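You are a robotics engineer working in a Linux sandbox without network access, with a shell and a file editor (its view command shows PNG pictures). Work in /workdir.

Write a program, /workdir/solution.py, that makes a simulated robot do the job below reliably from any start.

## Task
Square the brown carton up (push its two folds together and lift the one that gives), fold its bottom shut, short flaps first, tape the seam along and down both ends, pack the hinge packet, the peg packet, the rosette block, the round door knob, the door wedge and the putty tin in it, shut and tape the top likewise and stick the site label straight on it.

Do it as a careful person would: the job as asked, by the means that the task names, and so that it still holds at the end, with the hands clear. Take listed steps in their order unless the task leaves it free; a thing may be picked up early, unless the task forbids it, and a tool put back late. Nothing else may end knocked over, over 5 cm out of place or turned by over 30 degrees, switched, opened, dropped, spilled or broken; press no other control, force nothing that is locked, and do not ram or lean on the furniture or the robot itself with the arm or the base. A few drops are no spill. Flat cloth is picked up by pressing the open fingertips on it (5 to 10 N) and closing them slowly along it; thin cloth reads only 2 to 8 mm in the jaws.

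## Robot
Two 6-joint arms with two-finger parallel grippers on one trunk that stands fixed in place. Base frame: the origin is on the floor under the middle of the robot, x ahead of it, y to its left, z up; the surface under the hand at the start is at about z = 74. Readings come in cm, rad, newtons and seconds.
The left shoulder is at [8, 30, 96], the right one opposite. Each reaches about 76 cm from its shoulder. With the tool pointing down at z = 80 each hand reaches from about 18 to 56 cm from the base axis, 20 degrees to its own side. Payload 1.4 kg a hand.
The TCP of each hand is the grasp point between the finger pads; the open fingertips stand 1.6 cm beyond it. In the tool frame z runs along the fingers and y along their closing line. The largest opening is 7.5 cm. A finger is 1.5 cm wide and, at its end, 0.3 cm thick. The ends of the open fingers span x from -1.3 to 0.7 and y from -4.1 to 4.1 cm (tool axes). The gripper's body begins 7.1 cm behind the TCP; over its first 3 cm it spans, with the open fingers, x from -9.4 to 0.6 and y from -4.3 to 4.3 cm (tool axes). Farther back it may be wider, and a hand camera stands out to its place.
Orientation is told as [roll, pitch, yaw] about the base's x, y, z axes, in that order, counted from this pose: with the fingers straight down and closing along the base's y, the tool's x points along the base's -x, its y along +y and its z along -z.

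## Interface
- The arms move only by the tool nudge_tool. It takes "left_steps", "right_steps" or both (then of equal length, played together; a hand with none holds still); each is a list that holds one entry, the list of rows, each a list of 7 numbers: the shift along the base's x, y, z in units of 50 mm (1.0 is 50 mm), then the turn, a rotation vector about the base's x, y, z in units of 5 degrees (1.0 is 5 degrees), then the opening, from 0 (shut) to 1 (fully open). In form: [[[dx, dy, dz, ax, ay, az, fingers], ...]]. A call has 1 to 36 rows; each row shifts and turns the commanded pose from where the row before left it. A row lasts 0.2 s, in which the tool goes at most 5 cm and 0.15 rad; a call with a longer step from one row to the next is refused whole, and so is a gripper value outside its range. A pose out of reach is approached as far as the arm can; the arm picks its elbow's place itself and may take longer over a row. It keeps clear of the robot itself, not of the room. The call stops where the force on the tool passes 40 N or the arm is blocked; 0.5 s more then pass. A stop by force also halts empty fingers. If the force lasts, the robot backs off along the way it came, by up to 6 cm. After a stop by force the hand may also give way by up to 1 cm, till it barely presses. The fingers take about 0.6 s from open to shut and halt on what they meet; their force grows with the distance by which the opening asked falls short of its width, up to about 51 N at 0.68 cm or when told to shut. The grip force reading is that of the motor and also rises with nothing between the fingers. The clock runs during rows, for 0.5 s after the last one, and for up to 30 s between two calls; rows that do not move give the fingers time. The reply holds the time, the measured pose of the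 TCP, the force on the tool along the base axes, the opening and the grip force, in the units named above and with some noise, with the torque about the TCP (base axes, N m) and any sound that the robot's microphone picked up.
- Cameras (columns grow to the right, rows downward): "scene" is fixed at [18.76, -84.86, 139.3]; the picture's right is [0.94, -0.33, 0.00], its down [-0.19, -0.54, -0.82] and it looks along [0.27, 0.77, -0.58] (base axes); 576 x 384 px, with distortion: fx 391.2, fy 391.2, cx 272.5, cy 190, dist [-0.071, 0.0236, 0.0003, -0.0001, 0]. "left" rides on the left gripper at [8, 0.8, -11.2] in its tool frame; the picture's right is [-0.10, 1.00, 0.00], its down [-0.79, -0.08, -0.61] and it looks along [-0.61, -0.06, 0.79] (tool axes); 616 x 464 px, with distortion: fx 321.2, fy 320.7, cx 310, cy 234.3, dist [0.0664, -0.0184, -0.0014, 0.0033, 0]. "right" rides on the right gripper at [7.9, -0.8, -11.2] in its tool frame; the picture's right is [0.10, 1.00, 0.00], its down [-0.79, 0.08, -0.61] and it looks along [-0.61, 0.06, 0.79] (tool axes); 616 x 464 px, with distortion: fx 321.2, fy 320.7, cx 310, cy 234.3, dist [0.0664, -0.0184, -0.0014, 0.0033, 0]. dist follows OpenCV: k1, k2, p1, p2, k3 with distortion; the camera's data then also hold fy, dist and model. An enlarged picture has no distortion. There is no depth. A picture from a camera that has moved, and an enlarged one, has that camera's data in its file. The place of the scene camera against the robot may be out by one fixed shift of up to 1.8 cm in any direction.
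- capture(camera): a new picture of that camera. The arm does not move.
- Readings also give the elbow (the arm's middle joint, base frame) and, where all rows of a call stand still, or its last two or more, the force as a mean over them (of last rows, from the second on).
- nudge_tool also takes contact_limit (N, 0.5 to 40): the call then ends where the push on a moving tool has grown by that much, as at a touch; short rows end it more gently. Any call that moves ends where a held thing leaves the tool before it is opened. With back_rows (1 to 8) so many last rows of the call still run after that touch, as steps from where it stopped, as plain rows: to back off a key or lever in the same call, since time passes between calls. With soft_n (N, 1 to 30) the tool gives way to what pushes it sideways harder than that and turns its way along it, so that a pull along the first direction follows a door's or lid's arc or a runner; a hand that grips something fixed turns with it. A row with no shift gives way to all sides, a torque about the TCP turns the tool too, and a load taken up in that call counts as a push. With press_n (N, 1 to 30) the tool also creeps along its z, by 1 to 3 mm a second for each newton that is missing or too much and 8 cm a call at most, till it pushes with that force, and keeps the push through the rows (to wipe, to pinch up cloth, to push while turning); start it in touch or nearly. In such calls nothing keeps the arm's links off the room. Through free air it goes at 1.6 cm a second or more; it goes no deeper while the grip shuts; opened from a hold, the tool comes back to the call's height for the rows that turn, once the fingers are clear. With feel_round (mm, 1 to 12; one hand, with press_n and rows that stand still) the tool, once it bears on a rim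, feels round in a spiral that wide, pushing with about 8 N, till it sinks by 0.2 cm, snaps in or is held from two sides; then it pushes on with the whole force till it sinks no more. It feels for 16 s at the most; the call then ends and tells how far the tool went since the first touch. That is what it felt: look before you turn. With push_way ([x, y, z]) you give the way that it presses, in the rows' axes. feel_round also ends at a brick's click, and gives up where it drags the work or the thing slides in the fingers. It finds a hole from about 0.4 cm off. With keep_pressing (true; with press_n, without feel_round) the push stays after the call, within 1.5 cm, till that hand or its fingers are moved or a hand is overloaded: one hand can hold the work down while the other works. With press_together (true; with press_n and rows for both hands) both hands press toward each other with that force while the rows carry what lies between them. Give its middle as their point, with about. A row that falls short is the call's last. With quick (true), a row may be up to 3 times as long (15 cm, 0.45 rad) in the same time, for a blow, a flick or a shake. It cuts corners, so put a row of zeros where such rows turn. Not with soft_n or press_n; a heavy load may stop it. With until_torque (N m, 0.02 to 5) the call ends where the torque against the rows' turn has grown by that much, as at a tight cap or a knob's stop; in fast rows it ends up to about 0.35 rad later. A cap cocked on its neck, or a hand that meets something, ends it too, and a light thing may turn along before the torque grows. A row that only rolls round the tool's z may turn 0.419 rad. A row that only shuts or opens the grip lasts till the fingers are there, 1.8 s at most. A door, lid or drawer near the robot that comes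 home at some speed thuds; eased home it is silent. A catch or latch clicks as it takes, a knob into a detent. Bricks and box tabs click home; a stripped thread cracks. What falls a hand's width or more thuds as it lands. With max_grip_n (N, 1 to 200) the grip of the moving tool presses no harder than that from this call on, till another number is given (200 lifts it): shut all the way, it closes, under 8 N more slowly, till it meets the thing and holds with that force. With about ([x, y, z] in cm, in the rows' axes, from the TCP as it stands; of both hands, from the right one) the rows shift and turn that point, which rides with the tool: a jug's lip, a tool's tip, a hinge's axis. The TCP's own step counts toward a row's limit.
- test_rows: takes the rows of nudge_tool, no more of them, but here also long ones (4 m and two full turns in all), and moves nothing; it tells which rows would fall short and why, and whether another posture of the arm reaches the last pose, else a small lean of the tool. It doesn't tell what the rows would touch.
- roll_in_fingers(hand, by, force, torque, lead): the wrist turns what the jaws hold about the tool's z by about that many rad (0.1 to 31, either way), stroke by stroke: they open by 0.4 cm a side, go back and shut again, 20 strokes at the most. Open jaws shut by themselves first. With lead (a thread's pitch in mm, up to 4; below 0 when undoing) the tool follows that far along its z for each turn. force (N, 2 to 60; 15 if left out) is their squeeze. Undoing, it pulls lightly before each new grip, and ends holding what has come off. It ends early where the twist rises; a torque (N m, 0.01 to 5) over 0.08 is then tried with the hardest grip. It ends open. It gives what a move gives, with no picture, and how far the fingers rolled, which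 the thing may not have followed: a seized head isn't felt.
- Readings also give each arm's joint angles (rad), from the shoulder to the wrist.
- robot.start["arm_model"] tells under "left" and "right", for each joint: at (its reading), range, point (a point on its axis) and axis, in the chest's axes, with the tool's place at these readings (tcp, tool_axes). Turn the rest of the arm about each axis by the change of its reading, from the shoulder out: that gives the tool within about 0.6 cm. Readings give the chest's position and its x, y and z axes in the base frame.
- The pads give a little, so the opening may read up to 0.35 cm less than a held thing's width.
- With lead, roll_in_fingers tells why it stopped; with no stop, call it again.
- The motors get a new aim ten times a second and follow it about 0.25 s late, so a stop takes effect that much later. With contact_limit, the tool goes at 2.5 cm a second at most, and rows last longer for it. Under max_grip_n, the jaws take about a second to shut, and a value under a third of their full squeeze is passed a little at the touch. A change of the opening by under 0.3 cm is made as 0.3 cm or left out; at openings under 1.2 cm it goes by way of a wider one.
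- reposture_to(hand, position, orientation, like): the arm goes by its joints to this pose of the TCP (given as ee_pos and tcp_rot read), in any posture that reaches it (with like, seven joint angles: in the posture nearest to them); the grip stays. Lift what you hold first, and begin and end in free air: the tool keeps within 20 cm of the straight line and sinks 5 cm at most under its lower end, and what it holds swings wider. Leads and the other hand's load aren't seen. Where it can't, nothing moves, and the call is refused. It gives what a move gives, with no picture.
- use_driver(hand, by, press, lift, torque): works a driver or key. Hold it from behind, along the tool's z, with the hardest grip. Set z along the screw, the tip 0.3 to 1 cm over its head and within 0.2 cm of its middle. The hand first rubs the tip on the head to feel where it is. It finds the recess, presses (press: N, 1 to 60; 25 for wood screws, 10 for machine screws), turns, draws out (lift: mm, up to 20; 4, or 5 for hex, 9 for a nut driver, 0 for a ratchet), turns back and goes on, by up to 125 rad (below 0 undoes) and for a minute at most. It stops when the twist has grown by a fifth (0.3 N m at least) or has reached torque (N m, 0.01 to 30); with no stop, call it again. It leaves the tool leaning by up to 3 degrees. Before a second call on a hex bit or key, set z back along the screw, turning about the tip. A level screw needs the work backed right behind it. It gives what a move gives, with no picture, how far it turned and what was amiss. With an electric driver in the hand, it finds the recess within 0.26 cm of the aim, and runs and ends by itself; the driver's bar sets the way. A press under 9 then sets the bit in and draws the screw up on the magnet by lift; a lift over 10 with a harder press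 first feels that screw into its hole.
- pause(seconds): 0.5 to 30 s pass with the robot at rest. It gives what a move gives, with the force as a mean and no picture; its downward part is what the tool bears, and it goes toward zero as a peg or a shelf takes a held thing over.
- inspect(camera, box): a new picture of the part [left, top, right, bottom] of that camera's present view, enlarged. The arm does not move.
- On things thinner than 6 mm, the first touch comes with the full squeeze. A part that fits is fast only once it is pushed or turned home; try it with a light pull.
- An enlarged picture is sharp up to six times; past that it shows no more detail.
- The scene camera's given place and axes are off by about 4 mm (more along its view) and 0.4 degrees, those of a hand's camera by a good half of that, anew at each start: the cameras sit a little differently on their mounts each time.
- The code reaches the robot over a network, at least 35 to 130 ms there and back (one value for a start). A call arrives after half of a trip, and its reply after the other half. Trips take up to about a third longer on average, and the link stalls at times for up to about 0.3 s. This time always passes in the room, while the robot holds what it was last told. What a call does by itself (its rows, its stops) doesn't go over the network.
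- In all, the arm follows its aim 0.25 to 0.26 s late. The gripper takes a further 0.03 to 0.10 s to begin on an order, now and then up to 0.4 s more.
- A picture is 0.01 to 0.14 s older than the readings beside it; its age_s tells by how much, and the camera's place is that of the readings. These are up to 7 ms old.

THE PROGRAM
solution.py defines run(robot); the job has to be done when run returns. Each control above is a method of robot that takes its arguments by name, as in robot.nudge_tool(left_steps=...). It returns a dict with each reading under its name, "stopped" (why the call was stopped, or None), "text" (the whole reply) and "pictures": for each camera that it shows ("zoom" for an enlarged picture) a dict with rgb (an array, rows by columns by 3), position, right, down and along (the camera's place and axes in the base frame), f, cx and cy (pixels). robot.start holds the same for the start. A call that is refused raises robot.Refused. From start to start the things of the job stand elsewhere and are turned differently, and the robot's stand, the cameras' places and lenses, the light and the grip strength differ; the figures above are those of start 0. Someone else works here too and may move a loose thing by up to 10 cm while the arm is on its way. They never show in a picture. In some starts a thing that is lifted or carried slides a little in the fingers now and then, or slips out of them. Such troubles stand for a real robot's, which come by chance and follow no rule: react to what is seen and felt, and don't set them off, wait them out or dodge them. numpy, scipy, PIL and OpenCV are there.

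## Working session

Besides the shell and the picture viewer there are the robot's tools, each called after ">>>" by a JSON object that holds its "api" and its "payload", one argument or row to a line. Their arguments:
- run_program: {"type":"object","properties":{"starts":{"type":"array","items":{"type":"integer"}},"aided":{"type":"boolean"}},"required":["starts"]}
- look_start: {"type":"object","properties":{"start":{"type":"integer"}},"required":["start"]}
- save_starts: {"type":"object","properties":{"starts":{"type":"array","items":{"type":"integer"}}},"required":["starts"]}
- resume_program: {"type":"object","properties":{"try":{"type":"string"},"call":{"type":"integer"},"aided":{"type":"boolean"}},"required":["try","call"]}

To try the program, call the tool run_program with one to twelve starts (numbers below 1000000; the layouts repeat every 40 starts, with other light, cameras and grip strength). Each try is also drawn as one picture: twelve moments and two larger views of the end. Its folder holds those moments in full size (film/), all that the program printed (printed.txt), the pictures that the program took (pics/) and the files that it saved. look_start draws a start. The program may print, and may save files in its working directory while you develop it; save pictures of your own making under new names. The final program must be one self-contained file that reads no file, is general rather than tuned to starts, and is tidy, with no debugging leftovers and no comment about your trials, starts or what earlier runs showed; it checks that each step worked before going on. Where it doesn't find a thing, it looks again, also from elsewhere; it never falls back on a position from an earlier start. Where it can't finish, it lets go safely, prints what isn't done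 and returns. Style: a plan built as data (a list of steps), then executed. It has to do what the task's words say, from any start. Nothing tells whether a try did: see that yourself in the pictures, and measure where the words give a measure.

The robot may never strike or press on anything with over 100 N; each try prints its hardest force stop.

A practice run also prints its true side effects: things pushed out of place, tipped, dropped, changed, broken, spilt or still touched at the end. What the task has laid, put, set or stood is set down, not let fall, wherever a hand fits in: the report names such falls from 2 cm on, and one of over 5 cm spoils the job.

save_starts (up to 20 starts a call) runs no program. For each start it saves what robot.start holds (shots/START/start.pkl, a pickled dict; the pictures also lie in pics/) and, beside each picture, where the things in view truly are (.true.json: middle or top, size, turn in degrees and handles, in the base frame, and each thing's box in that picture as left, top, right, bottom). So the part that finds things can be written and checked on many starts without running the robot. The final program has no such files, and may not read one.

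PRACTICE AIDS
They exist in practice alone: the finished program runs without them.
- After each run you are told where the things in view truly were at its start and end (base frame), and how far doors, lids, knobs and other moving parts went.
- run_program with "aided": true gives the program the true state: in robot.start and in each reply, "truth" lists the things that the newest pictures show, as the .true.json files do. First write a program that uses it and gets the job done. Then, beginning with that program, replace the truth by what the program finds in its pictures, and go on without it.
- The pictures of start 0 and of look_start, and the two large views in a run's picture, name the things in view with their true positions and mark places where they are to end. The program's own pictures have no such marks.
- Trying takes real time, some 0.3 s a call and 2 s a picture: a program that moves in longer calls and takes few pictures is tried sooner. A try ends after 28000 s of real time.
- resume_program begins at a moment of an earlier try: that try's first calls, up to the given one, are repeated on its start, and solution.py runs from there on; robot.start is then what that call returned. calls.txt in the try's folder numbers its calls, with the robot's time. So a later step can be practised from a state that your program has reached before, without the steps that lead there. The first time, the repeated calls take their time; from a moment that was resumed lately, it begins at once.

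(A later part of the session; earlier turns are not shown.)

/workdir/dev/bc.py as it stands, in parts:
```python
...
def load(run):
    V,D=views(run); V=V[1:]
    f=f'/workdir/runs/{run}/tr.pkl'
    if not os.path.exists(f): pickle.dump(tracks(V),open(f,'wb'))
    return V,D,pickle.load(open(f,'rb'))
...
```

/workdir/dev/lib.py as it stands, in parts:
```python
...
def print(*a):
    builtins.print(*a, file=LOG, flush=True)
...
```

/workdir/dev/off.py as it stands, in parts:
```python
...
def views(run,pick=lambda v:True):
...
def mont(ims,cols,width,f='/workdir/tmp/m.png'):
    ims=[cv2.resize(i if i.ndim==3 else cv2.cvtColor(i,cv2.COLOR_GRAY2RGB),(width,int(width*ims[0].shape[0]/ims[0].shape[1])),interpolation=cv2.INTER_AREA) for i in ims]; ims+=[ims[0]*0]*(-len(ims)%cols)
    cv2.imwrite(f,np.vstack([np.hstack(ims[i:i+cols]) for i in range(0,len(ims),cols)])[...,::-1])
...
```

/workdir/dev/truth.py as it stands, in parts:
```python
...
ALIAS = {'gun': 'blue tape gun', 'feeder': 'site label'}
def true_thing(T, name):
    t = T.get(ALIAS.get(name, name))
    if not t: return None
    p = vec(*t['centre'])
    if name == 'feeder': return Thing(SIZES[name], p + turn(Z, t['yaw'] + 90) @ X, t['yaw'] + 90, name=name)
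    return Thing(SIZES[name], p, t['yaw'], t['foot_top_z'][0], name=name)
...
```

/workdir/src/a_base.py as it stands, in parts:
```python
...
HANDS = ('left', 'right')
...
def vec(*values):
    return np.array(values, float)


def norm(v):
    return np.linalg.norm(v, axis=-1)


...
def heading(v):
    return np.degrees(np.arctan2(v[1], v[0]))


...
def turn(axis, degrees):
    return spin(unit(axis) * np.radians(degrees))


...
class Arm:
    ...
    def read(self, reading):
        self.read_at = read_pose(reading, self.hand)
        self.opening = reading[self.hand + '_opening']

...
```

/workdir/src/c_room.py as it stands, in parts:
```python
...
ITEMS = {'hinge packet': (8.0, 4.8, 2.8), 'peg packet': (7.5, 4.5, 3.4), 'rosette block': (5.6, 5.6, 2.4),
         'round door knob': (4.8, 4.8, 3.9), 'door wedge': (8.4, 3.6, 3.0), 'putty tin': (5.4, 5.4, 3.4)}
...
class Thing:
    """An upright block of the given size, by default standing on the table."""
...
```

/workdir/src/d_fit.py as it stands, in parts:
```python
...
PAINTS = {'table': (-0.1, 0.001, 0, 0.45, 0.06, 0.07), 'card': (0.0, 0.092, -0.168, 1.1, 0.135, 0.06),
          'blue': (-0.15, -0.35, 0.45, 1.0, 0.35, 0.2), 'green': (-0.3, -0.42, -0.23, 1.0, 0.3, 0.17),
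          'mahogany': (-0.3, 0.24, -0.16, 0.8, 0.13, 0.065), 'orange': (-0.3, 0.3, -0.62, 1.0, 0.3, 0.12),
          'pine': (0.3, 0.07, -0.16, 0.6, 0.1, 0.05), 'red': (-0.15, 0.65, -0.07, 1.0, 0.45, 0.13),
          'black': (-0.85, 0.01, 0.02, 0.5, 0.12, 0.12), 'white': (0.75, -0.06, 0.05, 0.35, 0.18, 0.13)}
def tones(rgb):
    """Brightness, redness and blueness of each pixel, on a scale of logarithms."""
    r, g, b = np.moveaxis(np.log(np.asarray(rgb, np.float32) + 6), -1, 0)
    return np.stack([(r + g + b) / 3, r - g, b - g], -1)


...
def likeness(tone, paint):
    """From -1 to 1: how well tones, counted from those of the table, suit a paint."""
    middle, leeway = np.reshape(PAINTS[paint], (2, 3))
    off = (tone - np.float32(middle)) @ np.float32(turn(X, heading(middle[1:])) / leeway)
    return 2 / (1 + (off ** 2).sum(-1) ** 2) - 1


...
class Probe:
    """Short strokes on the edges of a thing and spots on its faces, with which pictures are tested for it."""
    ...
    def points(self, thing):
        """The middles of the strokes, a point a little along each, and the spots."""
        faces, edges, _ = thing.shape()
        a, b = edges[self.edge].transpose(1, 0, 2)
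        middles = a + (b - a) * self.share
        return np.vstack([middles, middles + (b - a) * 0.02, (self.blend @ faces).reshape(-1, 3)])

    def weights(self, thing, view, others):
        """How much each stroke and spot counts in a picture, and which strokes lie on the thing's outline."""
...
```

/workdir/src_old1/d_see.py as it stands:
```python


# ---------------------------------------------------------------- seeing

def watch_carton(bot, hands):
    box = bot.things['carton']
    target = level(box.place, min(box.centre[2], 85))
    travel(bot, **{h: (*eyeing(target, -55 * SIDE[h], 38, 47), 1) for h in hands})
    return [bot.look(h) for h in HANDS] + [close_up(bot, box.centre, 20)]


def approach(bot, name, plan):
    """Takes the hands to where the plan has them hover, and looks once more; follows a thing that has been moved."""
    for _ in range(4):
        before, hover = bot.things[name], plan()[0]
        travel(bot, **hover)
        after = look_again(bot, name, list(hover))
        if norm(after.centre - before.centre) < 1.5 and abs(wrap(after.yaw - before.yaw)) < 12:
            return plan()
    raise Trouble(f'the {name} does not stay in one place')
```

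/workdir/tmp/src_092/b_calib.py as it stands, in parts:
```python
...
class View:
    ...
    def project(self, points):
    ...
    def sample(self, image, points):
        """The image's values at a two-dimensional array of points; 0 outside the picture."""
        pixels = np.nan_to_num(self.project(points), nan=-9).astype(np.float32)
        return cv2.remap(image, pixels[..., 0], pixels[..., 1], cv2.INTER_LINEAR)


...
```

```bash
cd /workdir && cat src/d_see.py; sed -n 150,200p dev/truth.py; sed -n '/def spy_gun/,$p' dev/truth.py
```

```text
# ---------------------------------------------------------------- finding the things

CELL, FAINT = 0.4, -0.07
AHEAD, ACROSS = np.arange(12, 80, CELL), np.arange(-76, 76, CELL)
BENDS = {'skew': vec(15, 0, 0, 0, 0), 'short flaps': vec(0, 20, 20, 0, 0), 'long flaps': vec(0, 0, 0, 15, 15)}


def table_tones(views):
    """The tones of the table in one camera's pictures: of all that lies on it, it is the plainest."""
    grid = sheet(line(40, 66, 27), line(-45, 60, 100), TABLE)
    seen = np.vstack([tones(view.sample(view.rgb, grid))[view.sample(view.free, grid) > 250] for view in views])
    middle = np.median(seen[seen[:, 1] - seen[:, 2] < np.median(seen[:, 1] - seen[:, 2])], 0)
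    for _ in range(3):
        middle = np.median(seen[norm(seen[:, 1:] - middle[1:]) < 0.07], 0)
    return middle


def best_fit(guesses, views, spread, others):
    """The best fit from several first guesses, each in the pictures that show it best; none may lie in another thing."""
    faces, best = [other.shape()[0] for other in others], (guesses[0], -1.0)
    for guess in guesses:
        probe = Probe(guess)
        ranked = sorted(views, key=lambda view: -probe.weights(guess, view, faces)[0].sum() / norm(guess.centre - view.eye))
        thing, merit = fit(guess, ranked[:5], spread, others)
        if merit > best[1] and all(other.block().distance(level(thing.centre, TABLE + 0.3)) > 0 for other in others):
            best = thing, merit
    return best


class Survey:
    """Pictures of the whole table, merged into views from above."""

    def __init__(self, views):
        self.views, self.tops = views, {}

    def from_above(self, height):
        """The tones that most pictures agree on at a height, on a level grid; not a number where none shows it."""
        if height not in self.tops:
            grid, layers = sheet(AHEAD, ACROSS, TABLE + height), []
            for view in self.views:
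                shown = (norm(grid - view.eye) < 3 * (view.eye[2] - TABLE - height)) & (view.sample(view.free, grid) > 250)
                layers.append(np.where(shown[..., None], tones(view.sample(view.rgb, grid)) - view.table, np.nan))
            self.tops[height] = np.ma.median(np.ma.masked_invalid(layers), 0).filled(np.nan)
        return self.tops[height]

    def edges(self):
        """How near the table comes to the robot, and how far it goes to the right and to the left."""
        def onset(strip, count):
            return np.argmax(np.convolve(strip, [1] * 8 + [-1] * 8, 'same')[:count])

        bare = np.nan_to_num(likeness(self.from_above(0), 'table'), nan=-1) > 0
        front = np.mean([AHEAD[onset(bare[:, np.abs(ACROSS - y) < 10].mean(1), 75)] for y in (-35, 35)])
        strip = bare[(AHEAD > front + 2) & (AHEAD < 70)].mean(0)
        return front, ACROSS[onset(strip, 85)], ACROSS[-1 - onset(strip[::-1], 70)]

    def patches(self, height, paint, size, allowed):
        """The middles of the patches that best suit a paint, the best one first."""
        like = np.nan_to_num(likeness(self.from_above(height), paint), nan=-1).astype(np.float32)
        like, grid = cv2.GaussianBlur(like, (0, 0), size / 3 / CELL) - 3 * ~allowed, sheet(AHEAD, ACROSS, TABLE)
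        for _ in range(4):
            middle = grid[np.unravel_index(like.argmax(), like.shape)]
            like[norm(grid - middle) < size + 2] = -9
            yield middle

    def guesses(self, name, allowed):
        """For each likely place of a thing, the ways in which it may lie there."""
        if name == 'carton':
            return ([Carton(p, 8, -90, -88)] for p in self.patches(0, 'card', 22, allowed))
        if name == 'gun':
            return ([Thing(SIZES[name], p - turn(Z, yaw) @ ROLL, yaw, name=name) for yaw in range(0, 360, 90)]
                    for p in self.patches(4, 'orange', 9, allowed))
        if name == 'feeder':
            return ([Thing(SIZES[name], p, yaw, name=name) for yaw in (-20, 15)]
                    for p in self.patches(7.5, 'white', 8, allowed & (ACROSS < -15) & (AHEAD < 70)[:, None]))
        return ([Thing(SIZES[name], p, yaw, name=name) for yaw in range(0, TURNS[name], 90) or [0]]
                for p in self.patches(2.3, SHAPES[name][0][2][0], 4, allowed))

    def seek(self, name, others, edges):
        """Finds a thing anywhere on the table by its paint; returns it with the merit of its fit."""
        grid, (front, right, left) = sheet(AHEAD, ACROSS, TABLE), edges
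        x, y = grid[..., 0], grid[..., 1]
        allowed = np.all([x > front, x < 77, y > right, y < left] + [other.block().distance(grid) > 0.5 for other in others], 0)
        fits = []
        for guesses in self.guesses(name, allowed):
            fits.append(best_fit(guesses, self.views, [2, 2, 25 * bool(TURNS.get(name, 1))], others))
            if fits[-1][1] > 0.1:
                break
        return max(fits, key=lambda found: found[1])


def others_than(bot, name):
    return [thing for other, thing in bot.things.items() if other != name]


def look_round(bot, hands, shift):
    """New pictures of the whole table, from those postures of the survey, shifted a little, that are free."""
    views = []
    for degrees in SURVEY:
        poses = {h: posture(h, np.add(degrees, [shift, 0, -abs(shift), 0, 0, 0])) for h in hands}
        poses = {h: (*pose, bot.arm[h].idle()) for h, pose in poses.items() if clearance(bot, h, pose, 7.5, blocks_of(bot)) > 3}
        if poses:
            travel(bot, **poses)
            views += [bot.look(h) for h in poses]
    travel(bot, **{h: (*posture(h, REST), bot.arm[h].idle()) for h in hands})
    return views


def take_stock(bot):
    """Finds the edges of the table and all things of the job."""
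    survey = Survey(bot.known['survey'])
    edges = bot.known['edges'] = survey.edges()
    bot.known['work place'] = vec(np.clip(edges[0] + 11, 39, 45), 0, TABLE)
    for name in ('carton', 'gun', 'feeder', *ITEMS):
        bot.things.pop(name, None)
        for shift in (0, -12, 10):
            survey = Survey(survey.views + look_round(bot, HANDS, shift)) if shift else survey
            thing, merit = survey.seek(name, others_than(bot, name), edges)
            seen(bot, name, thing, merit)
            if merit > 0:
                break
        require(merit > FAINT, f'the {name} is not found')
        bot.things[name] = thing


def play_of(box, bends):
    """By how much the skew and the upper flaps of the carton may differ from what is expected. Tape keeps it from skewing."""
    play = sum((BENDS[bend] for bend in bends), np.r_[0, 4 * (box.upper < 80)] * (box.skew > -80))
    return play * np.r_[box.lower[0] < 45, np.ones(4)]


def refit(bot, name, views, bends=(), guess=None, least=0.0):
    """Looks for a thing where it is expected and, since it may have been moved, round about. True if it is there."""
    guess, others, turns = guess or bot.things[name], others_than(bot, name), bool(TURNS.get(name, 1))
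    give = play_of(guess, bends) if name == 'carton' else []
    spreads = ((1.5, 6), (5, 16)) if least >= 0 else ((1.5, 6),)
    thing, merit = max((best_fit([guess], views, np.r_[shift, shift, angle * turns, give], others) for shift, angle in spreads),
                       key=lambda found: found[1])
    seen(bot, name, thing, merit, views)
    if merit > least:
        bot.things[name], bot.known['last views'] = thing, views
    return merit > least


def watch(bot, name, hands, aside):
    """Takes the hands to where their cameras see a thing well, and takes a picture with each."""
    thing, blocks, goals = bot.things[name], blocks_of(bot), {}
    target = level(thing.centre, min(thing.centre[2], 85))
    for h in hands:
        if name == 'carton':
            bearing, slope, distance = -55 * SIDE[h], 38, 47
        else:
            bearing, slope, distance = heading(target - vec(6, 30 * SIDE[h], 0)), 60, 36
        options = [(eyeing(target, bearing + aside + 15 * i, slope + 10 * j, distance + 6 * k), i * i + j * j + k * k)
                   for i in range(-2, 3) for j in range(-2, 3) for k in (-1, 0, 1, 2)]
        options.sort(key=lambda option: option[1] + 200 * max(0, 0.1 - joints(h, *option[0])[1]))
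        goals[h] = (*max(options[:30], key=lambda option: min(3, clearance(bot, h, option[0], 7.5, blocks)))[0], bot.arm[h].idle())
    travel(bot, **goals)
    return [bot.look(h) for h in hands]


def find(bot, name, *bends, hands=HANDS):
    """Finds a thing anew: from where it is best seen, then from other sides, then all over the table."""
    views = []
    for aside in (0, 25, -25):
        views += watch(bot, name, hands, aside)
        if refit(bot, name, views, bends):
            return bot.things[name]
    if name == 'carton':
        box, before = bot.things[name], bot.known['carton before']
        mishaps = [before, box.but(pitch=-90 - box.pitch), *(box.but(yaw=box.yaw + angle) for angle in (45, 90, -45))]
        found = any(refit(bot, name, views, bends, guess, 0.03) for guess in mishaps)
    else:
        found = search(bot, name, hands)
    require(found or refit(bot, name, views[:len(hands)], bends, least=FAINT), f'the {name} is not found')
    return bot.things[name]


def search(bot, name, hands):
    """Looks for a thing all over the table. True if it is found."""
    views = []
    for shift in (0, -12):
        views += look_round(bot, hands, shift)
        thing, merit = Survey(views).seek(name, others_than(bot, name), bot.known['edges'])
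        seen(bot, name, thing, merit, views)
        if merit > 0:
            bot.things[name] = thing
            break
    return merit > 0


def approach(bot, name, plan):
    """Takes the hands to where the plan has them hover, and looks once more; follows a thing that has been moved."""
    for _ in range(4):
        before, hover = bot.things[name], plan()[0]
        travel(bot, **hover)
        if not refit(bot, name, [bot.look(h) for h in hover]):
            find(bot, name, hands=list(hover))
            travel(bot, **plan()[0])
        after = bot.things[name]
        if norm(after.centre - before.centre) < 1.5 and abs(wrap(after.yaw - before.yaw, TURNS.get(name, 360) or 1)) < 12:
            return plan()
    raise Trouble(f'the {name} does not stay in one place')
def spy_gun(bot, tag):
    if DRY or 'blue tape gun' not in bot.robot.truth: return
    g = bot.robot.truth['blue tape gun']; tf = bot.known['tf']; M = lambda p: turn(Z, tf[2]) @ vec(*p) + vec(*tf[:2], 0); c = M(g['centre']); fresh = '' if 'blue tape gun' in bot.robot.fresh else 'STALE'
    if 'gun' in bot.things: return note(f'   <{tag}>', fresh, 'off', (c - bot.things['gun'].centre).round(1), 'yaw', wrap(g['yaw'] + tf[2] - bot.things['gun'].yaw), 'tilt', g['tilt'])
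    p, R = bot.right.pose(); shift, axes = bot.known['gun in hand']; G = R @ axes; o = p + R @ shift
    d = M(g['handles'][0]) - c; r = np.cross(unit(G @ vec(-9.3, -1.74, 0)), unit(d)); true = c + spin(r) @ G @ ROLLER
    t = true_carton(bot.robot, bot.things['carton']); box = to_robot(bot, t[0]); top = level(box.centre, bot.things['carton'].centre[2]) + (WALL + CARD) * Z
    note(f'   <{tag}> t={bot.robot.t:.0f}', fresh, 'centre err', (G.T @ (c - o)).round(1), 'rot', np.degrees(G.T @ r).round(), *(('roller', (box.axes.T @ (true - top)).round(1), 'P', bot.right.felt().round(), tell(to_robot(bot, t[0]), *t[1:])) if G[2, 0] < -.7 else ()))
def spy_item(bot, name, tag, want):
    P = bot.robot
    if DRY or name not in P.truth: return
    t = to_robot(bot, true_thing(P.truth, name)); F = want.axes if TURNS[name] else np.eye(3)
    note(f'   <{tag}> t={P.t:.0f}', name[:5], '' if name in P.fresh else 'STALE', 'err', ((t.centre - want.centre) @ np.eye(3))[:2].round(1), 'dz', t.foot - want.foot, 'yaw', round(wrap(t.yaw - want.yaw, TURNS[name] or 1e-3)), 'tilt', P.truth[name].get('tilt'), 'op', bot.left.opening)
def spy_label(bot, tag, box=None):
    if DRY: return
    P = bot.robot
    if not P.truth: return
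    p, R = bot.right.pose(); c = P.capture(camera='scene')['pictures']['scene']; d = p - vec(*c['position']); z = d @ vec(*c['along'])
    u, v = c['cx'] + c['f'] * (d @ vec(*c['right'])) / z, c['cy'] + c['f'] * (d @ vec(*c['down'])) / z; w = 14 * c['f'] / z
    try: P.inspect(camera='scene', box=[int(max(0, u - w)), int(max(0, v - w * .7)), int(min(575, u + w)), int(min(383, v + w * .7))])
    except Exception as e: note(e)
    P.capture(camera='right'); t = P.truth.get('site label'); tf = bot.known.get('tf', NONE)
    note(f'   <{tag}> t={P.t:.0f} tips', bot.right.tips().round(1), 'op', bot.right.opening, *(((turn(Z, tf[2]) @ vec(*t['centre']) + vec(*tf[:2], 0)).round(1), 'yaw', t['yaw'] + 90 + tf[2], 'tilt', t['tilt'], t['foot_top_z'], t['size'], '' if 'site label' in P.fresh else 'STALE') if t else ()))
```

```bash
cd /workdir && cat src/d_fit.py; cat dev/off.py; ls runs/100_start6/pics | tail -30 | tr '\n' ' '
```

```text
# ---------------------------------------------------------------- fitting shapes to pictures

# Each paint: its tones less those of the table, then how much its brightness, strength and hue may differ.
PAINTS = {'table': (-0.1, 0.001, 0, 0.45, 0.06, 0.07), 'card': (0.0, 0.092, -0.168, 1.1, 0.135, 0.06),
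          'blue': (-0.15, -0.35, 0.45, 1.0, 0.35, 0.2), 'green': (-0.3, -0.42, -0.23, 1.0, 0.3, 0.17),
          'mahogany': (-0.3, 0.24, -0.16, 0.8, 0.13, 0.065), 'orange': (-0.3, 0.3, -0.62, 1.0, 0.3, 0.12),
          'pine': (0.3, 0.07, -0.16, 0.6, 0.1, 0.05), 'red': (-0.15, 0.65, -0.07, 1.0, 0.45, 0.13),
          'black': (-0.85, 0.01, 0.02, 0.5, 0.12, 0.12), 'white': (0.75, -0.06, 0.05, 0.35, 0.18, 0.13)}


def tones(rgb):
    """Brightness, redness and blueness of each pixel, on a scale of logarithms."""
    r, g, b = np.moveaxis(np.log(np.asarray(rgb, np.float32) + 6), -1, 0)
    return np.stack([(r + g + b) / 3, r - g, b - g], -1)


def edge_field(view):
    """Each edge of a picture as a thin line of vectors that tell its strength and twice its direction."""
    image = cv2.GaussianBlur(tones(view.rgb) * np.float32([1, 2, 2]), (0, 0), 1.2)
    dx, dy = (np.int16(cv2.Sobel(image, -1, *order) * 500) for order in ((1, 0), (0, 1)))
    gx, gy = dx.astype(np.float32), dy.astype(np.float32)
    field = np.stack([(gy * gy - gx * gx).sum(-1), (-2 * gx * gy).sum(-1)], -1)
    faint = max(130.0, 2.5 * np.sqrt(np.median(norm(field)[view.free > 0])))
    lines = (cv2.Canny(dx, dy, 0.4 * faint, 0.6 * faint, L2gradient=True) > 0) & (view.free > 0)
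    return np.float32(field / (norm(field) + faint ** 2)[..., None] * lines[..., None])


def likeness(tone, paint):
    """From -1 to 1: how well tones, counted from those of the table, suit a paint."""
    middle, leeway = np.reshape(PAINTS[paint], (2, 3))
    off = (tone - np.float32(middle)) @ np.float32(turn(X, heading(middle[1:])) / leeway)
    return 2 / (1 + (off ** 2).sum(-1) ** 2) - 1


def first_hit(eye, points, faces):
    """How far toward each point the line of sight gets before it meets a face (1: at the point)."""
    rays, sides = points - eye, np.cross(faces - eye, np.roll(faces, -1, 1) - eye)
    within = (rays @ sides.reshape(-1, 3).T).reshape(len(rays), -1, 4)
    normals = np.cross(faces[:, 2] - faces[:, 0], faces[:, 3] - faces[:, 1])
    share = ((faces[:, 0] - eye) * normals).sum(-1) / (rays @ normals.T + 1e-9)
    return np.where(((within >= 0).all(-1) | (within <= 0).all(-1)) & (share > 0), share, np.inf).min(-1)


class Probe:
    """Short strokes on the edges of a thing and spots on its faces, with which pictures are tested for it."""

    def __init__(self, thing):
        faces, edges, paints = thing.shape()
        self.step = np.clip(norm(edges[:, 1] - edges[:, 0]).sum() / 300, 0.8, 2.0)
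        counts = np.ceil(norm(edges[:, 1] - edges[:, 0]) / self.step).astype(int)
        self.edge = np.repeat(np.arange(len(edges)), counts)
        self.share = np.concatenate([(np.arange(n) + 0.5) / n for n in counts])[:, None]
        shares = (0.12, 0.5, 0.88) if len(faces) < 25 else (0.25, 0.75)
        self.blend = np.array([((1 - u) * (1 - v), u * (1 - v), u * v, (1 - u) * v) for u in shares for v in shares])
        self.paints = np.repeat(paints, len(self.blend))
        self.length = (norm(edges[:, 1] - edges[:, 0]) / np.maximum(counts, 1))[self.edge]

    def points(self, thing):
        """The middles of the strokes, a point a little along each, and the spots."""
        faces, edges, _ = thing.shape()
        a, b = edges[self.edge].transpose(1, 0, 2)
        middles = a + (b - a) * self.share
        return np.vstack([middles, middles + (b - a) * 0.02, (self.blend @ faces).reshape(-1, 3)])

    def weights(self, thing, view, others):
        """How much each stroke and spot counts in a picture, and which strokes lie on the thing's outline."""
        faces, n = thing.shape()[0], len(self.edge)
        points = self.points(thing)
        rays = points - view.eye
        shown = first_hit(view.eye, points, np.vstack([faces, *others])) > 1 - 0.1 / norm(rays)
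        shown &= view.sample(view.free, points[None])[0] > 0
        across = np.cross(points[n:2 * n] - points[:n], rays[:n])
        seen = norm(across) / (norm(points[n:2 * n] - points[:n]) * norm(rays[:n]) + 1e-9)
        across *= 0.5 / (norm(across)[:, None] + 1e-9)
        outline = np.any([np.isinf(first_hit(view.eye, points[:n] + s * across, faces)) for s in (1, -1)], 0)
        normals = np.repeat(np.cross(faces[:, 2] - faces[:, 0], faces[:, 3] - faces[:, 1]), len(self.blend), 0)
        area = np.abs((normals * rays[2 * n:]).sum(-1)) / norm(rays[2 * n:])
        return shown[:n] * seen * self.length * np.where(outline, 1, 0.6), shown[2 * n:] * area * self.paints.astype(bool), outline

    def test(self, view, points, blur, strokes, spots):
        """For many placings of the points: how well each chosen stroke meets an edge and each spot its paint."""
        n, width = len(self.edge), max(0.9, blur * view.lens[0, 0] / norm(points[0].mean(0) - view.eye))
        pixels = np.nan_to_num(view.project(points[:, np.r_[strokes, strokes + n, spots + 2 * n]]), nan=-99).astype(np.float32)
        at, along, spot = np.split(pixels, [len(strokes), 2 * len(strokes)], 1)
        way = (along - at).view(np.complex64)[..., 0] ** 2
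        field = view.blurred('edges', width, at) * 2.5 * width
        met = np.clip((field[..., 0] * way.real + field[..., 1] * way.imag) / (np.abs(way) + 1e-12), -0.3, 1)
        suited = np.zeros(spot.shape[:2])
        for paint in set(self.paints[spots]):
            suited[:, self.paints[spots] == paint] = view.blurred(paint, width, spot[:, self.paints[spots] == paint])
        return met, suited


class Merit(float):
    def __new__(cls, edges, paint, length, dull):
        merit = float.__new__(cls, min(edges - 0.22, (paint - dull) / 2, (length - 8) / 40) + 0.1 * (edges + paint - 1))
        merit.parts = np.round([edges, paint, length], 2)
        return merit


def fit(thing, views, spread, others=(), paint=1.0):
    """Shifts, turns and bends a thing, by about the given spreads, till it best suits the pictures.

    Returns it with its merit, which is above 0 where enough of its outline shows as edges and of its faces in their paint.
    """
    probe, chance, spread = Probe(thing), np.random.default_rng(1), np.r_[spread, np.zeros(8 - len(spread))]
    free, others = np.flatnonzero(spread), [other.shape()[0] for other in others]
    dull = 0.3 if isinstance(thing, Carton) and thing.skew > -80 else 0.45
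    crowd = chance.normal(size=(2000, 8)) * spread * chance.choice([0.2, 0.5, 1], (2000, 1))
    best = crowd[0] = np.zeros(8)
    for blur in np.geomspace(np.clip(spread[0] / 3, 0.6, 1.6), 0.1, 13):
        now, change = thing.varied(best), crowd - best
        base = probe.points(now)
        terms, ways, unit_ = [np.ones(len(crowd))], [base], np.zeros(8)
        for k in free:
            if k < 2:
                terms, ways, unit_[k] = terms + [change[:, k]], ways + [0 * base + np.eye(3)[k]], 1
            else:
                half, whole = (probe.points(now.varied(np.eye(8)[k] * angle)) - base for angle in (20, 40))
                sine, bow = np.tensordot(np.linalg.inv([[sin(a), 1 - cos(a)] for a in (20, 40)]), [half, whole], 1)
                terms, ways = terms + [sin(change[:, k]), 1 - cos(change[:, k])], ways + [sine, bow]
                unit_[k] = 90 / max(norm(sine).max(), 2.0)
        points = np.tensordot(np.float32(terms).T, np.float32(ways), 1)
        edges, faces, totals = np.zeros((len(crowd), 2)), np.zeros(len(crowd)), np.full(3, 1e-6)
        for view in views:
            on_edges, on_faces, outline = probe.weights(now, view, others)
            strokes, spots = np.flatnonzero(on_edges), np.flatnonzero(on_faces * paint)
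            if len(strokes):
                met, suited = probe.test(view, points, blur, strokes, spots)
                weights = np.column_stack([on_edges, on_edges * outline])[strokes]
                edges, faces, totals = edges + met @ weights, faces + suited @ on_faces[spots], totals + [*weights.sum(0), on_faces.sum()]
        score = edges[:, 0] / totals[0] + paint * faces / totals[2] - 0.004 * ((crowd[:, free] / spread[free]) ** 2).sum(1)
        order = np.argsort(-score)
        best, merit = crowd[order[0]], Merit(edges[order[0], 1] / totals[1], (1 + faces[order[0]] / totals[2]) / 2, totals[1], dull)
        steps = chance.normal(size=(300, 8)) * (chance.random((300, 8)) < 0.55) * unit_ * blur * chance.choice([0.3, 0.8, 2], (300, 1))
        steps[:, 4:] += chance.normal(size=(300, 4)) * spread[4:] * (chance.random((300, 4)) < 0.08)
        crowd = np.vstack([crowd[order[:10]], crowd[order[np.int32(chance.exponential(40 * blur, 300)) % 300]] + steps])
    return thing.varied(best), merit
"""offline: from off import *  -> all of src + views(run)"""
import sys,glob,pickle,os,json,time,numpy as np
np.set_printoptions(precision=2,suppress=True,linewidth=170,legacy='1.25')
exec(''.join(open(f).read() for f in sorted(glob.glob('/workdir/src/*.py'))))
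def note(*a): print(*a)
import types
SOL = sys.modules['sol'] = types.ModuleType('sol')
for _c in (Thing, Carton, Label): _c.__module__ = 'sol'; setattr(SOL, _c.__name__, _c)
def views(run,pick=lambda v:True):
    d=f'/workdir/runs/{run}'; D=pickle.load(open(d+'/views.pkl','rb'))
    if not os.path.exists(d+'/sums.pkl'): pickle.dump({int(cv2.imread(f).sum()):f for f in glob.glob(d+'/pics/*.png')},open(d+'/sums.pkl','wb'))
    S=pickle.load(open(d+'/sums.pkl','rb')); out=[]
    for w in D['views']:
        v=View.__new__(View); v.__dict__.update(w)
        if not pick(v) or v.sum not in S: continue
        v.file=S[v.sum]; v.rgb=cv2.imread(v.file)[...,::-1].copy(); v.free=np.full(v.rgb.shape[:2],255,np.uint8)
        v.maps={}
        if v.camera in HANDS: cv2.fillPoly(v.free,[FINGER_OUTLINE],0)
        if hasattr(v,'table'): v.hide_arms()
        out.append(v)
    return out,D
def mont(ims,cols,width,f='/workdir/tmp/m.png'):
    ims=[cv2.resize(i if i.ndim==3 else cv2.cvtColor(i,cv2.COLOR_GRAY2RGB),(width,int(width*ims[0].shape[0]/ims[0].shape[1])),interpolation=cv2.INTER_AREA) for i in ims]; ims+=[ims[0]*0]*(-len(ims)%cols)
    cv2.imwrite(f,np.vstack([np.hstack(ims[i:i+cols]) for i in range(0,len(ims),cols)])[...,::-1])
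def recal(run):
    """survey views of a run, calibrated afresh (cached)"""
    V,D=views(run); f=f'/workdir/runs/{run}/cal.pkl'; V=V[:22]
    if not os.path.exists(f):
        for v in V: v.eye,v.axes=v.given
        found,_=adjust(V[1:]); V[0].correct(None,found['scene'][1]); pickle.dump((found,[(v.eye,v.axes) for v in V]),open(f,'wb'))
    found,P=pickle.load(open(f,'rb'))
    for v,p in zip(V,P): v.eye,v.axes=p; v.arms={h:(q+found[h][0],o) for h,(q,o) in v.arms.items()}
    return V,D
def poly(im,v,P,col=(0,255,0),k=1,closed=True):
    P=np.array(P); Q=np.vstack([np.linspace(a,b,12) for a,b in zip(P,np.roll(P,-1,0))][:None if closed else -1]); px=v.project(Q)*k+(k-1)/2
    for a,b in zip(px,px[1:]):
        if np.isfinite(a+b).all() and abs(a).max()<1e4: cv2.line(im,tuple((a*16).astype(int)),tuple((b*16).astype(int)),col,1,cv2.LINE_AA,4)
def drawblock(im,v,t,col=(0,255,0),k=1):
    C=lambda z:[t.centre+t.axes@(t.size/2*vec(a,b,z)) for a,b in((1,1),(1,-1),(-1,-1),(-1,1))]
    poly(im,v,C(1),col,k); poly(im,v,C(-1),col,k)
    for a,b in zip(C(1),C(-1)): poly(im,v,[a,b],col,k,False)
def snap(run,name,nth=0):
    S=[s for s in pickle.load(open(f'/workdir/runs/{run}/state.pkl','rb')).values() if s['name']==name][nth]
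    b=Bot.__new__(Bot); b.arm={h:Arm.__new__(Arm) for h in HANDS}
    for h in HANDS: b.arm[h].__dict__.update(S['arms'][h])
    b.left,b.right=b.arm['left'],b.arm['right']; b.things,b.known=S['things'],S['known']; return b

def draw(v,things,col=(0,255,0),im=None):
    im=(v.rgb*np.where(v.free>0,1,.6)[...,None]).astype(np.uint8) if im is None else im
    for t in things:
        pr=Probe(t); w,_,o=pr.weights(t,v,[]); P=v.project(pr.points(t)[:len(w)])
        for p,oo in zip(P[w>0],o[w>0]): cv2.circle(im,tuple((p*16).astype(int)),16,col if oo else (255,0,255),-1,cv2.LINE_AA,4)
    return im
361_left.json 361_left.png 363_left.json 363_left.png 365_scene.json 365_scene.png 371_left.json 371_left.png 372_right.json 372_right.png 374_left.json 374_left.png 385_left.json 385_left.png 386_right.json 386_right.png 393_scene.json 393_scene.png 400_left.json 400_left.png 401_right.json 401_right.png 402_scene.json 402_scene.png 408_left.json 408_left.png 409_right.json 409_right.png 410_scene.json 410_scene.png 
```

```bash
cd /workdir && cat > tmp/w1.py <<'E'
import sys; sys.path.insert(0,'/workdir/dev')
from off import *
ims=[]
for run,(t0,t1) in (('100_start6',(593,640)),('100_start12',(605,695))):
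    V,D=views(run,lambda v:t0<v.t<t1)
    print([(round(v.t),v.camera) for v in V])
    for v in V[:3]:
        t=v.truth.get('door wedge'); 
        if not t: continue
        x0,y0,x1,y1=t['box'] if 'box' in t else t[[k for k in t if 'pix' in k or 'box' in k][0]]
        cx,cy=(x0+x1)//2,(y0+y1)//2; a,b=int(np.clip(cx-90,0,616-180)),int(np.clip(cy-70,0,464-140))
        ims.append(v.rgb[b:b+140,a:a+180])
        tn=tones(v.rgb)-v.table
        print(run,round(v.t),'table',v.table,'mid',tn[int(cy)-3:int(cy)+3,int(cx)-3:int(cx)+3].mean((0,1)))
mont(ims,3,400)
E
python3 tmp/w1.py
```

```text
[(600, 'left'), (602, 'left'), (604, 'left'), (607, 'left'), (610, 'left'), (612, 'left'), (616, 'left'), (623, 'left'), (626, 'left'), (628, 'left'), (632, 'left'), (634, 'left'), (636, 'left')]Traceback (most recent call last):
  File "/workdir/tmp/w1.py", line 10, in <module>
    x0,y0,x1,y1=t['box'] if 'box' in t else t[[k for k in t if 'pix' in k or 'box' in k][0]]
                                              ~~~~~~~~~~~~~~~~~~~~~~~~~~~~~~~~~~~~~~~~~~^^^
IndexError: list index out of range
```

View /workdir/tmp/m.png

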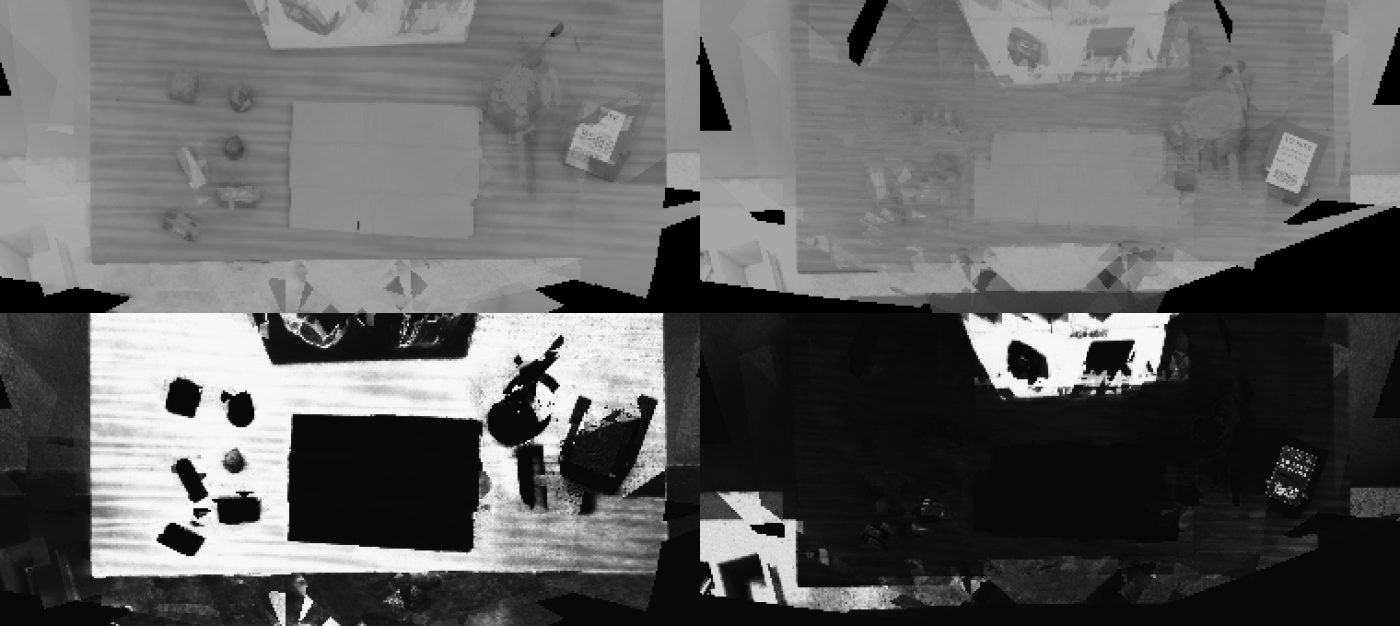

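```bash
cd /workdir && cat > tmp/w1.py <<'E'
import sys; sys.path.insert(0,'/workdir/dev')
from off import *
ims=[]
for run,(t0,t1) in (('100_start6',(593,640)),('100_start12',(605,695))):
    V,D=views(run,lambda v:t0<v.t<t1)
    for v in V[:3]:
        t=v.truth.get('door wedge'); 
        if not t: continue
        cx,cy=v.project(vec(*t['centre'])[None])[0]; a,b=int(np.clip(cx-90,0,616-180)),int(np.clip(cy-70,0,464-140))
        ims.append(v.rgb[b:b+140,a:a+180])
        tn=tones(v.rgb)-v.table
        print(run,round(v.t),'table',v.table,'mid',tn[int(cy)-3:int(cy)+3,int(cx)-3:int(cx)+3].mean((0,1)),v.rgb[int(cy),int(cx)])
mont(ims,3,400)
E
python3 tmp/w1.py; grep -h "seen door wedge" runs/09[4-9]*/log.txt runs/100*/log.txt | awk '{print $7,$8,$9,$10,$11}' | tr -d '[]' | tr '\n' ';' | cut -c1-2500; sed -n '/^class View/,/^class Arm/p' src/a_base.py src/b_calib.py | head -90
```

```text
100_start6 600 table [ 4.33  0.05 -0.14] mid [ 0.08  0.12 -0.23] [107  87  58]
100_start6 602 table [ 4.33  0.05 -0.14] mid [ 0.22  0.16 -0.32] [116  91  54]
100_start6 604 table [ 4.33  0.05 -0.14] mid [ 0.15  0.17 -0.33] [112  86  51]
100_start12 610 table [ 4.44  0.07 -0.13] mid [ 0.31  0.1  -0.21] [138 116  81]
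100_start12 612 table [ 4.44  0.07 -0.13] mid [ 0.13  0.11 -0.21] [117  97  65]
100_start12 615 table [ 4.44  0.07 -0.13] mid [ 0.23  0.16 -0.28] [138 107  68]
m=0.01 0.69 0.44 17.7 ;m=-0.00 0.48 0.46 17.59 |;-165 m=0.15 0.55 0.69 38.03;m=0.21 0.59 0.83 14.72 |;m=0.03 0.56 0.5 58.36 |;m=0.05 0.57 0.53 17.17 |;m=0.14 0.72 0.65 28.04 |;m=0.24 0.72 0.83 15.71 |;-23 m=0.09 0.64 0.58 16.16;m=0.17 0.79 0.7 24.65 |;-177 m=0.00 0.75 0.42 13.08;m=0.05 0.64 0.52 17.68 |;m=0.07 0.66 0.55 17.42 |;m=-0.02 0.65 0.39 16.32 |;m=-0.08 0.67 0.3 31.23 |;m=-0.09 0.57 0.29 58.04 |;m=-0.08 0.61 0.3 85.39 |;m=-0.08 0.15 0.76 111.11 |;2 m=0.04 0.26 0.77 51.29;m=0.21 0.7 0.77 18.62 |;-125 m=0.24 0.66 0.83 17.09;m=0.21 0.69 0.77 15.58 |;m=0.13 0.64 0.66 18.15 |;169 m=0.14 0.63 0.68 16.43;m=-0.08 0.7 0.29 17.77 |;m=-0.05 0.69 0.34 29.34 |;m=-0.07 0.64 0.33 56.62 |;m=-0.07 0.52 0.34 85.84 |;107 m=0.19 0.39 0.81 28.8;
class View:
    """A picture from a hand, with the place and axes of its camera."""

    def __init__(self, camera, picture, arms):
        self.camera, self.rgb, self.table = camera, np.ascontiguousarray(picture['rgb']), arms[camera].table
        self.lens = np.array([[picture['f'], 0, picture['cx']], [0, picture.get('fy', picture['f']), picture['cy']],
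                              [0, 0, 1.0]])
        self.distortion = np.array(picture.get('dist', np.zeros(5)), float)
        axes = np.column_stack([picture[k] for k in ('right', 'down', 'along')])
        self.given = (np.array(picture['position'], float), Rotation.from_matrix(axes).as_matrix())
        self.eye, self.axes = self.given
        self.read = joints(camera, *arms[camera].read_at)[0]
        self.arms = {h: (arm.angles(), arm.opening) for h, arm in arms.items()}
        self.free = np.full(self.rgb.shape[:2], 255, np.uint8)
        self.maps = {}
        cv2.fillPoly(self.free, [FINGER_OUTLINE], 0)
        self.correct(arms[camera].offset, arms[camera].mount)
        self.hide_arms()

    def hide_arms(self):
        for hand, (q, opening) in self.arms.items():
            spheres = body(hand, q, opening)
            if hand == self.camera:
                spheres = spheres[np.r_[:2 * len(FINGER) * (opening < 7), -18:0]]
            for ball in spheres:
                ray = ball[:3] - self.eye
                aside = frame(ray, self.axes[:, 0] + 0.01)[:, :2] @ [cos(line(0, 330, 12)), sin(line(0, 330, 12))]
                rim = self.project(ball[:3] + (ball[3] + 0.5) * aside.T)
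                rim = rim[np.isfinite(rim[:, 0])]
                if len(rim) > 2:
                    cv2.fillConvexPoly(self.free, cv2.convexHull(np.int32(rim)), 0)

    def blurred(self, kind, width, pixels):
        """At the pixels: the picture's edges, or its likeness to a paint, blurred over a width."""
        if kind not in self.maps:
            self.maps[kind] = [edge_field(self) if kind == 'edges' else
                               likeness(cv2.GaussianBlur(tones(self.rgb), (0, 0), 1) - self.table, kind) * (self.free > 0)]
            self.maps[kind] += [cv2.pyrDown(self.maps[kind][0])]
            self.maps[kind] += [cv2.pyrDown(self.maps[kind][1])]
        coarse = int(np.clip(np.log2(width / 1.5), 0, 2))
        image = cv2.GaussianBlur(self.maps[kind][coarse], (0, 0), width / 2 ** coarse)
        return cv2.remap(image, np.ascontiguousarray(pixels / 2 ** coarse), None, cv2.INTER_LINEAR)

    def correct(self, offset, mount):
        """Sets the camera right; returns how it shifts and turns with each joint's offset and with its mount."""
        p0, R0 = chain(self.camera, self.read)[:2]
        p, R, points, ways = chain(self.camera, self.read + offset)
        eye, axes = p + R @ R0.T @ (self.given[0] - p0), R @ R0.T @ self.given[1]
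        self.eye, self.axes = eye + axes @ mount[:3], spin(axes @ mount[3:]) @ axes
        return np.hstack([np.vstack([np.cross(ways, eye - points).T, ways.T]), np.kron(np.eye(2), axes)])

    def project(self, points):
        d = (np.asarray(points, float) - self.eye) @ self.axes
        depth = np.where(d[..., 2] > 0.5, d[..., 2], np.nan)
        x, y = d[..., 0] / depth, d[..., 1] / depth
        k1, k2, p1, p2, _ = self.distortion
        r = np.where(x * x + y * y < 2.0, x * x + y * y, np.nan)
        gain = 1 + r * (k1 + r * k2)
        x, y = x * gain + 2 * p1 * x * y + p2 * (r + 2 * x * x), y * gain + p1 * (r + 2 * y * y) + 2 * p2 * x * y
        return np.stack([self.lens[0, 0] * x + self.lens[0, 2], self.lens[1, 1] * y + self.lens[1, 2]], -1)

    def sample(self, image, points):
        """The image's values at a two-dimensional array of points; 0 outside the picture."""
        pixels = np.nan_to_num(self.project(points), nan=-9).astype(np.float32)
        return cv2.remap(image, pixels[..., 0], pixels[..., 1], cv2.INTER_LINEAR)


def sheet(xs, ys, z):
    """A level grid of points; rows run along x."""
    return np.stack(np.broadcast_arrays(xs[:, None], ys[None, :], float(z)), -1)


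# ---------------------------------------------------------------- calibration

OFFSET_SPREAD = np.radians([1.5, 1.0, 1.0, 3.0, 2.0, 2.0])


def features(view, cell=0.1):
    """Distinct spots of a picture, described as they look from straight above."""
    grid = sheet(np.arange(20, 90, cell), np.arange(-65, 70, cell), TABLE + 1.5)
    image = view.sample(cv2.cvtColor(view.rgb, cv2.COLOR_RGB2GRAY), grid)
    valid = cv2.erode((view.sample(view.free, grid) > 250).astype(np.uint8), np.ones((9, 9), np.uint8))
    left, top, width, height = cv2.boundingRect(valid)
    part = np.s_[top:top + height, left:left + width]
    spots, looks = cv2.SIFT_create(1500, contrastThreshold=0.015).detectAndCompute(image[part], valid[part])
    if len(spots) < 2:
        return None
    places = grid[top, left] + np.array([s.pt for s in spots]) @ np.array([Y, X]) * cell
    rays = (places - view.eye) @ view.axes
    return dict(places=places, looks=looks, rays=rays[:, :2] / rays[:, 2:], angles=np.array([s.angle for s in spots]))
```

View /workdir/tmp/m.png

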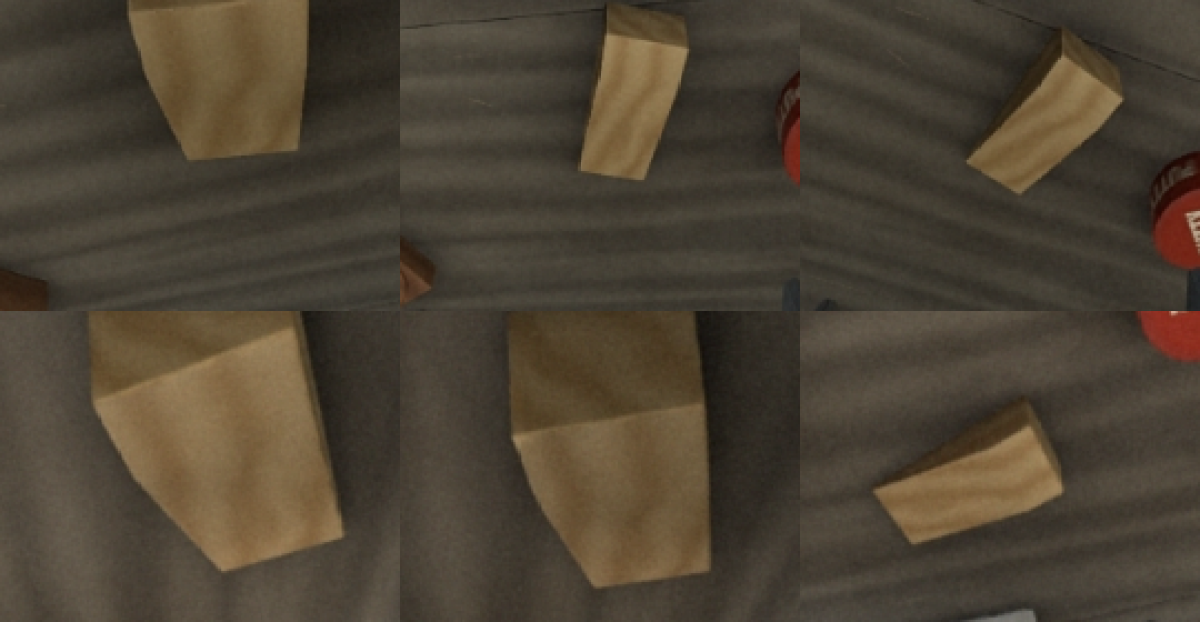

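```bash
cd /workdir && cat > tmp/w2.py <<'E'
import sys; sys.path.insert(0,'/workdir/dev')
from off import *
import multiprocessing as mp
exec(open('/workdir/dev/truth.py').read().split('def spy_gun')[0])
def work(run):
    try:
        V,D=views(run); S=pickle.load(open(f'/workdir/runs/{run}/state.pkl','rb')); tf=[s['known'].get('tf') for s in S.values() if 'tf' in s['known']][0]
    except Exception as e: return []
    out=[]
    for v in V[1:]:
        if v.camera not in HANDS or not hasattr(v,'table') or v.table is None: continue
        for name in [*ITEMS,'gun']:
            t=true_thing(v.truth,name)
            T=v.truth.get(ALIAS.get(name,name))
            if not t or abs(t.foot-74)>.12 or T.get('tilt',0)>3: continue
            t=Thing(t.size,turn(Z,tf[2])@t.centre+vec(*tf[:2],0),t.yaw+tf[2],name=name)
            if norm(t.centre-v.eye)>50: continue
            pr=Probe(t); w,ws,_=pr.weights(t,v,[]); P=pr.points(t)[2*len(w):]
            tn=tones(v.sample(cv2.GaussianBlur(v.rgb,(0,0),1),P[None]))[0]-v.table
            for paint in set(pr.paints[ws>0]):
                m=(ws>0)&(pr.paints==paint)
                if m.sum()<8: continue
                i=np.random.default_rng(0).choice(np.flatnonzero(m),40,p=ws[m]/ws[m].sum())
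                out.append((run,name,paint,v.camera,norm(t.centre-v.eye),tn[i]))
    return out
runs=[os.path.basename(d) for d in sorted(glob.glob('/workdir/runs/*')) if int(os.path.basename(d)[:3])>=80]
with mp.Pool(4) as p: R=sum(p.map(work,runs),[])
pickle.dump(R,open('/workdir/tmp/paints.pkl','wb')); print(len(R),len(runs))
E
nproc; time python3 tmp/w2.py; cat > tmp/w3.py <<'E'
import sys; sys.path.insert(0,'/workdir/dev')
from off import *
R=pickle.load(open('/workdir/tmp/paints.pkl','rb'))
for key in sorted({(r[1],r[2]) for r in R}):
    rs=[r for r in R if (r[1],r[2])==key]; mid,lee=np.reshape(PAINTS[key[1]],(2,3)); F=turn(X,heading(mid[1:]))
    med=np.array([np.median(r[5],0) for r in rs]); sc=np.array([(1+likeness(r[5],key[1]).mean())/2 for r in rs])
    print(key,len(rs),'mid',mid@F,'lee',lee,'\n   pct5/50/95',*np.percentile(med@F,[5,50,95],0),'score',np.percentile(sc,[1,5,25,50]))
E
python3 tmp/w3.py
```

```text
2
2250 57
('door wedge', 'pine') 193 mid [ 0.3   0.17 -0.  ] lee [0.6  0.1  0.05] 
   pct5/50/95 [ 0.    0.15 -0.02] [0.49 0.21 0.  ] [0.68 0.29 0.03] score [0.21 0.28 0.55 0.67]
('gun', 'blue') 478 mid [-0.15  0.57 -0.  ] lee [1.   0.35 0.2 ] 
   pct5/50/95 [-0.23  0.33 -0.  ] [-0.02  0.7   0.08] [0.19 0.77 0.12] score [0.41 0.53 0.71 0.77]
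('gun', 'orange') 390 mid [-0.3   0.69 -0.  ] lee [1.   0.3  0.12] 
   pct5/50/95 [-0.51  0.32 -0.03] [-0.1   0.62  0.01] [0.24 0.72 0.07] score [0.16 0.35 0.61 0.7 ]
('hinge packet', 'blue') 253 mid [-0.15  0.57 -0.  ] lee [1.   0.35 0.2 ] 
   pct5/50/95 [-0.19  0.43 -0.02] [0.08 0.63 0.01] [0.38 0.73 0.05] score [0.58 0.62 0.74 0.81]
('peg packet', 'green') 186 mid [-0.3   0.48  0.  ] lee [1.   0.3  0.17] 
   pct5/50/95 [-0.78  0.46 -0.03] [-0.11  0.56  0.04] [0.19 0.61 0.08] score [0.47 0.57 0.7  0.77]
('putty tin', 'red') 245 mid [-0.15  0.65  0.  ] lee [1.   0.45 0.13] 
   pct5/50/95 [-0.56  0.25 -0.09] [-0.19  0.79 -0.03] [0.15 0.92 0.05] score [0.18 0.3  0.46 0.56]
('rosette block', 'mahogany') 242 mid [-0.3   0.29  0.  ] lee [0.8  0.13 0.07] 
   pct5/50/95 [-0.33  0.26 -0.03] [-0.01  0.34 -0.01] [0.19 0.37 0.01] score [0.2  0.41 0.62 0.72]
('round door knob', 'black') 263 mid [-0.85  0.02  0.  ] lee [0.5  0.12 0.12] 
   pct5/50/95 [-0.8   0.   -0.05] [-0.54  0.03 -0.  ] [-0.25  0.07  0.03] score [0.26 0.33 0.49 0.59]
real	0m45.384s
user	1m23.318s
sys	0m2.694s
```

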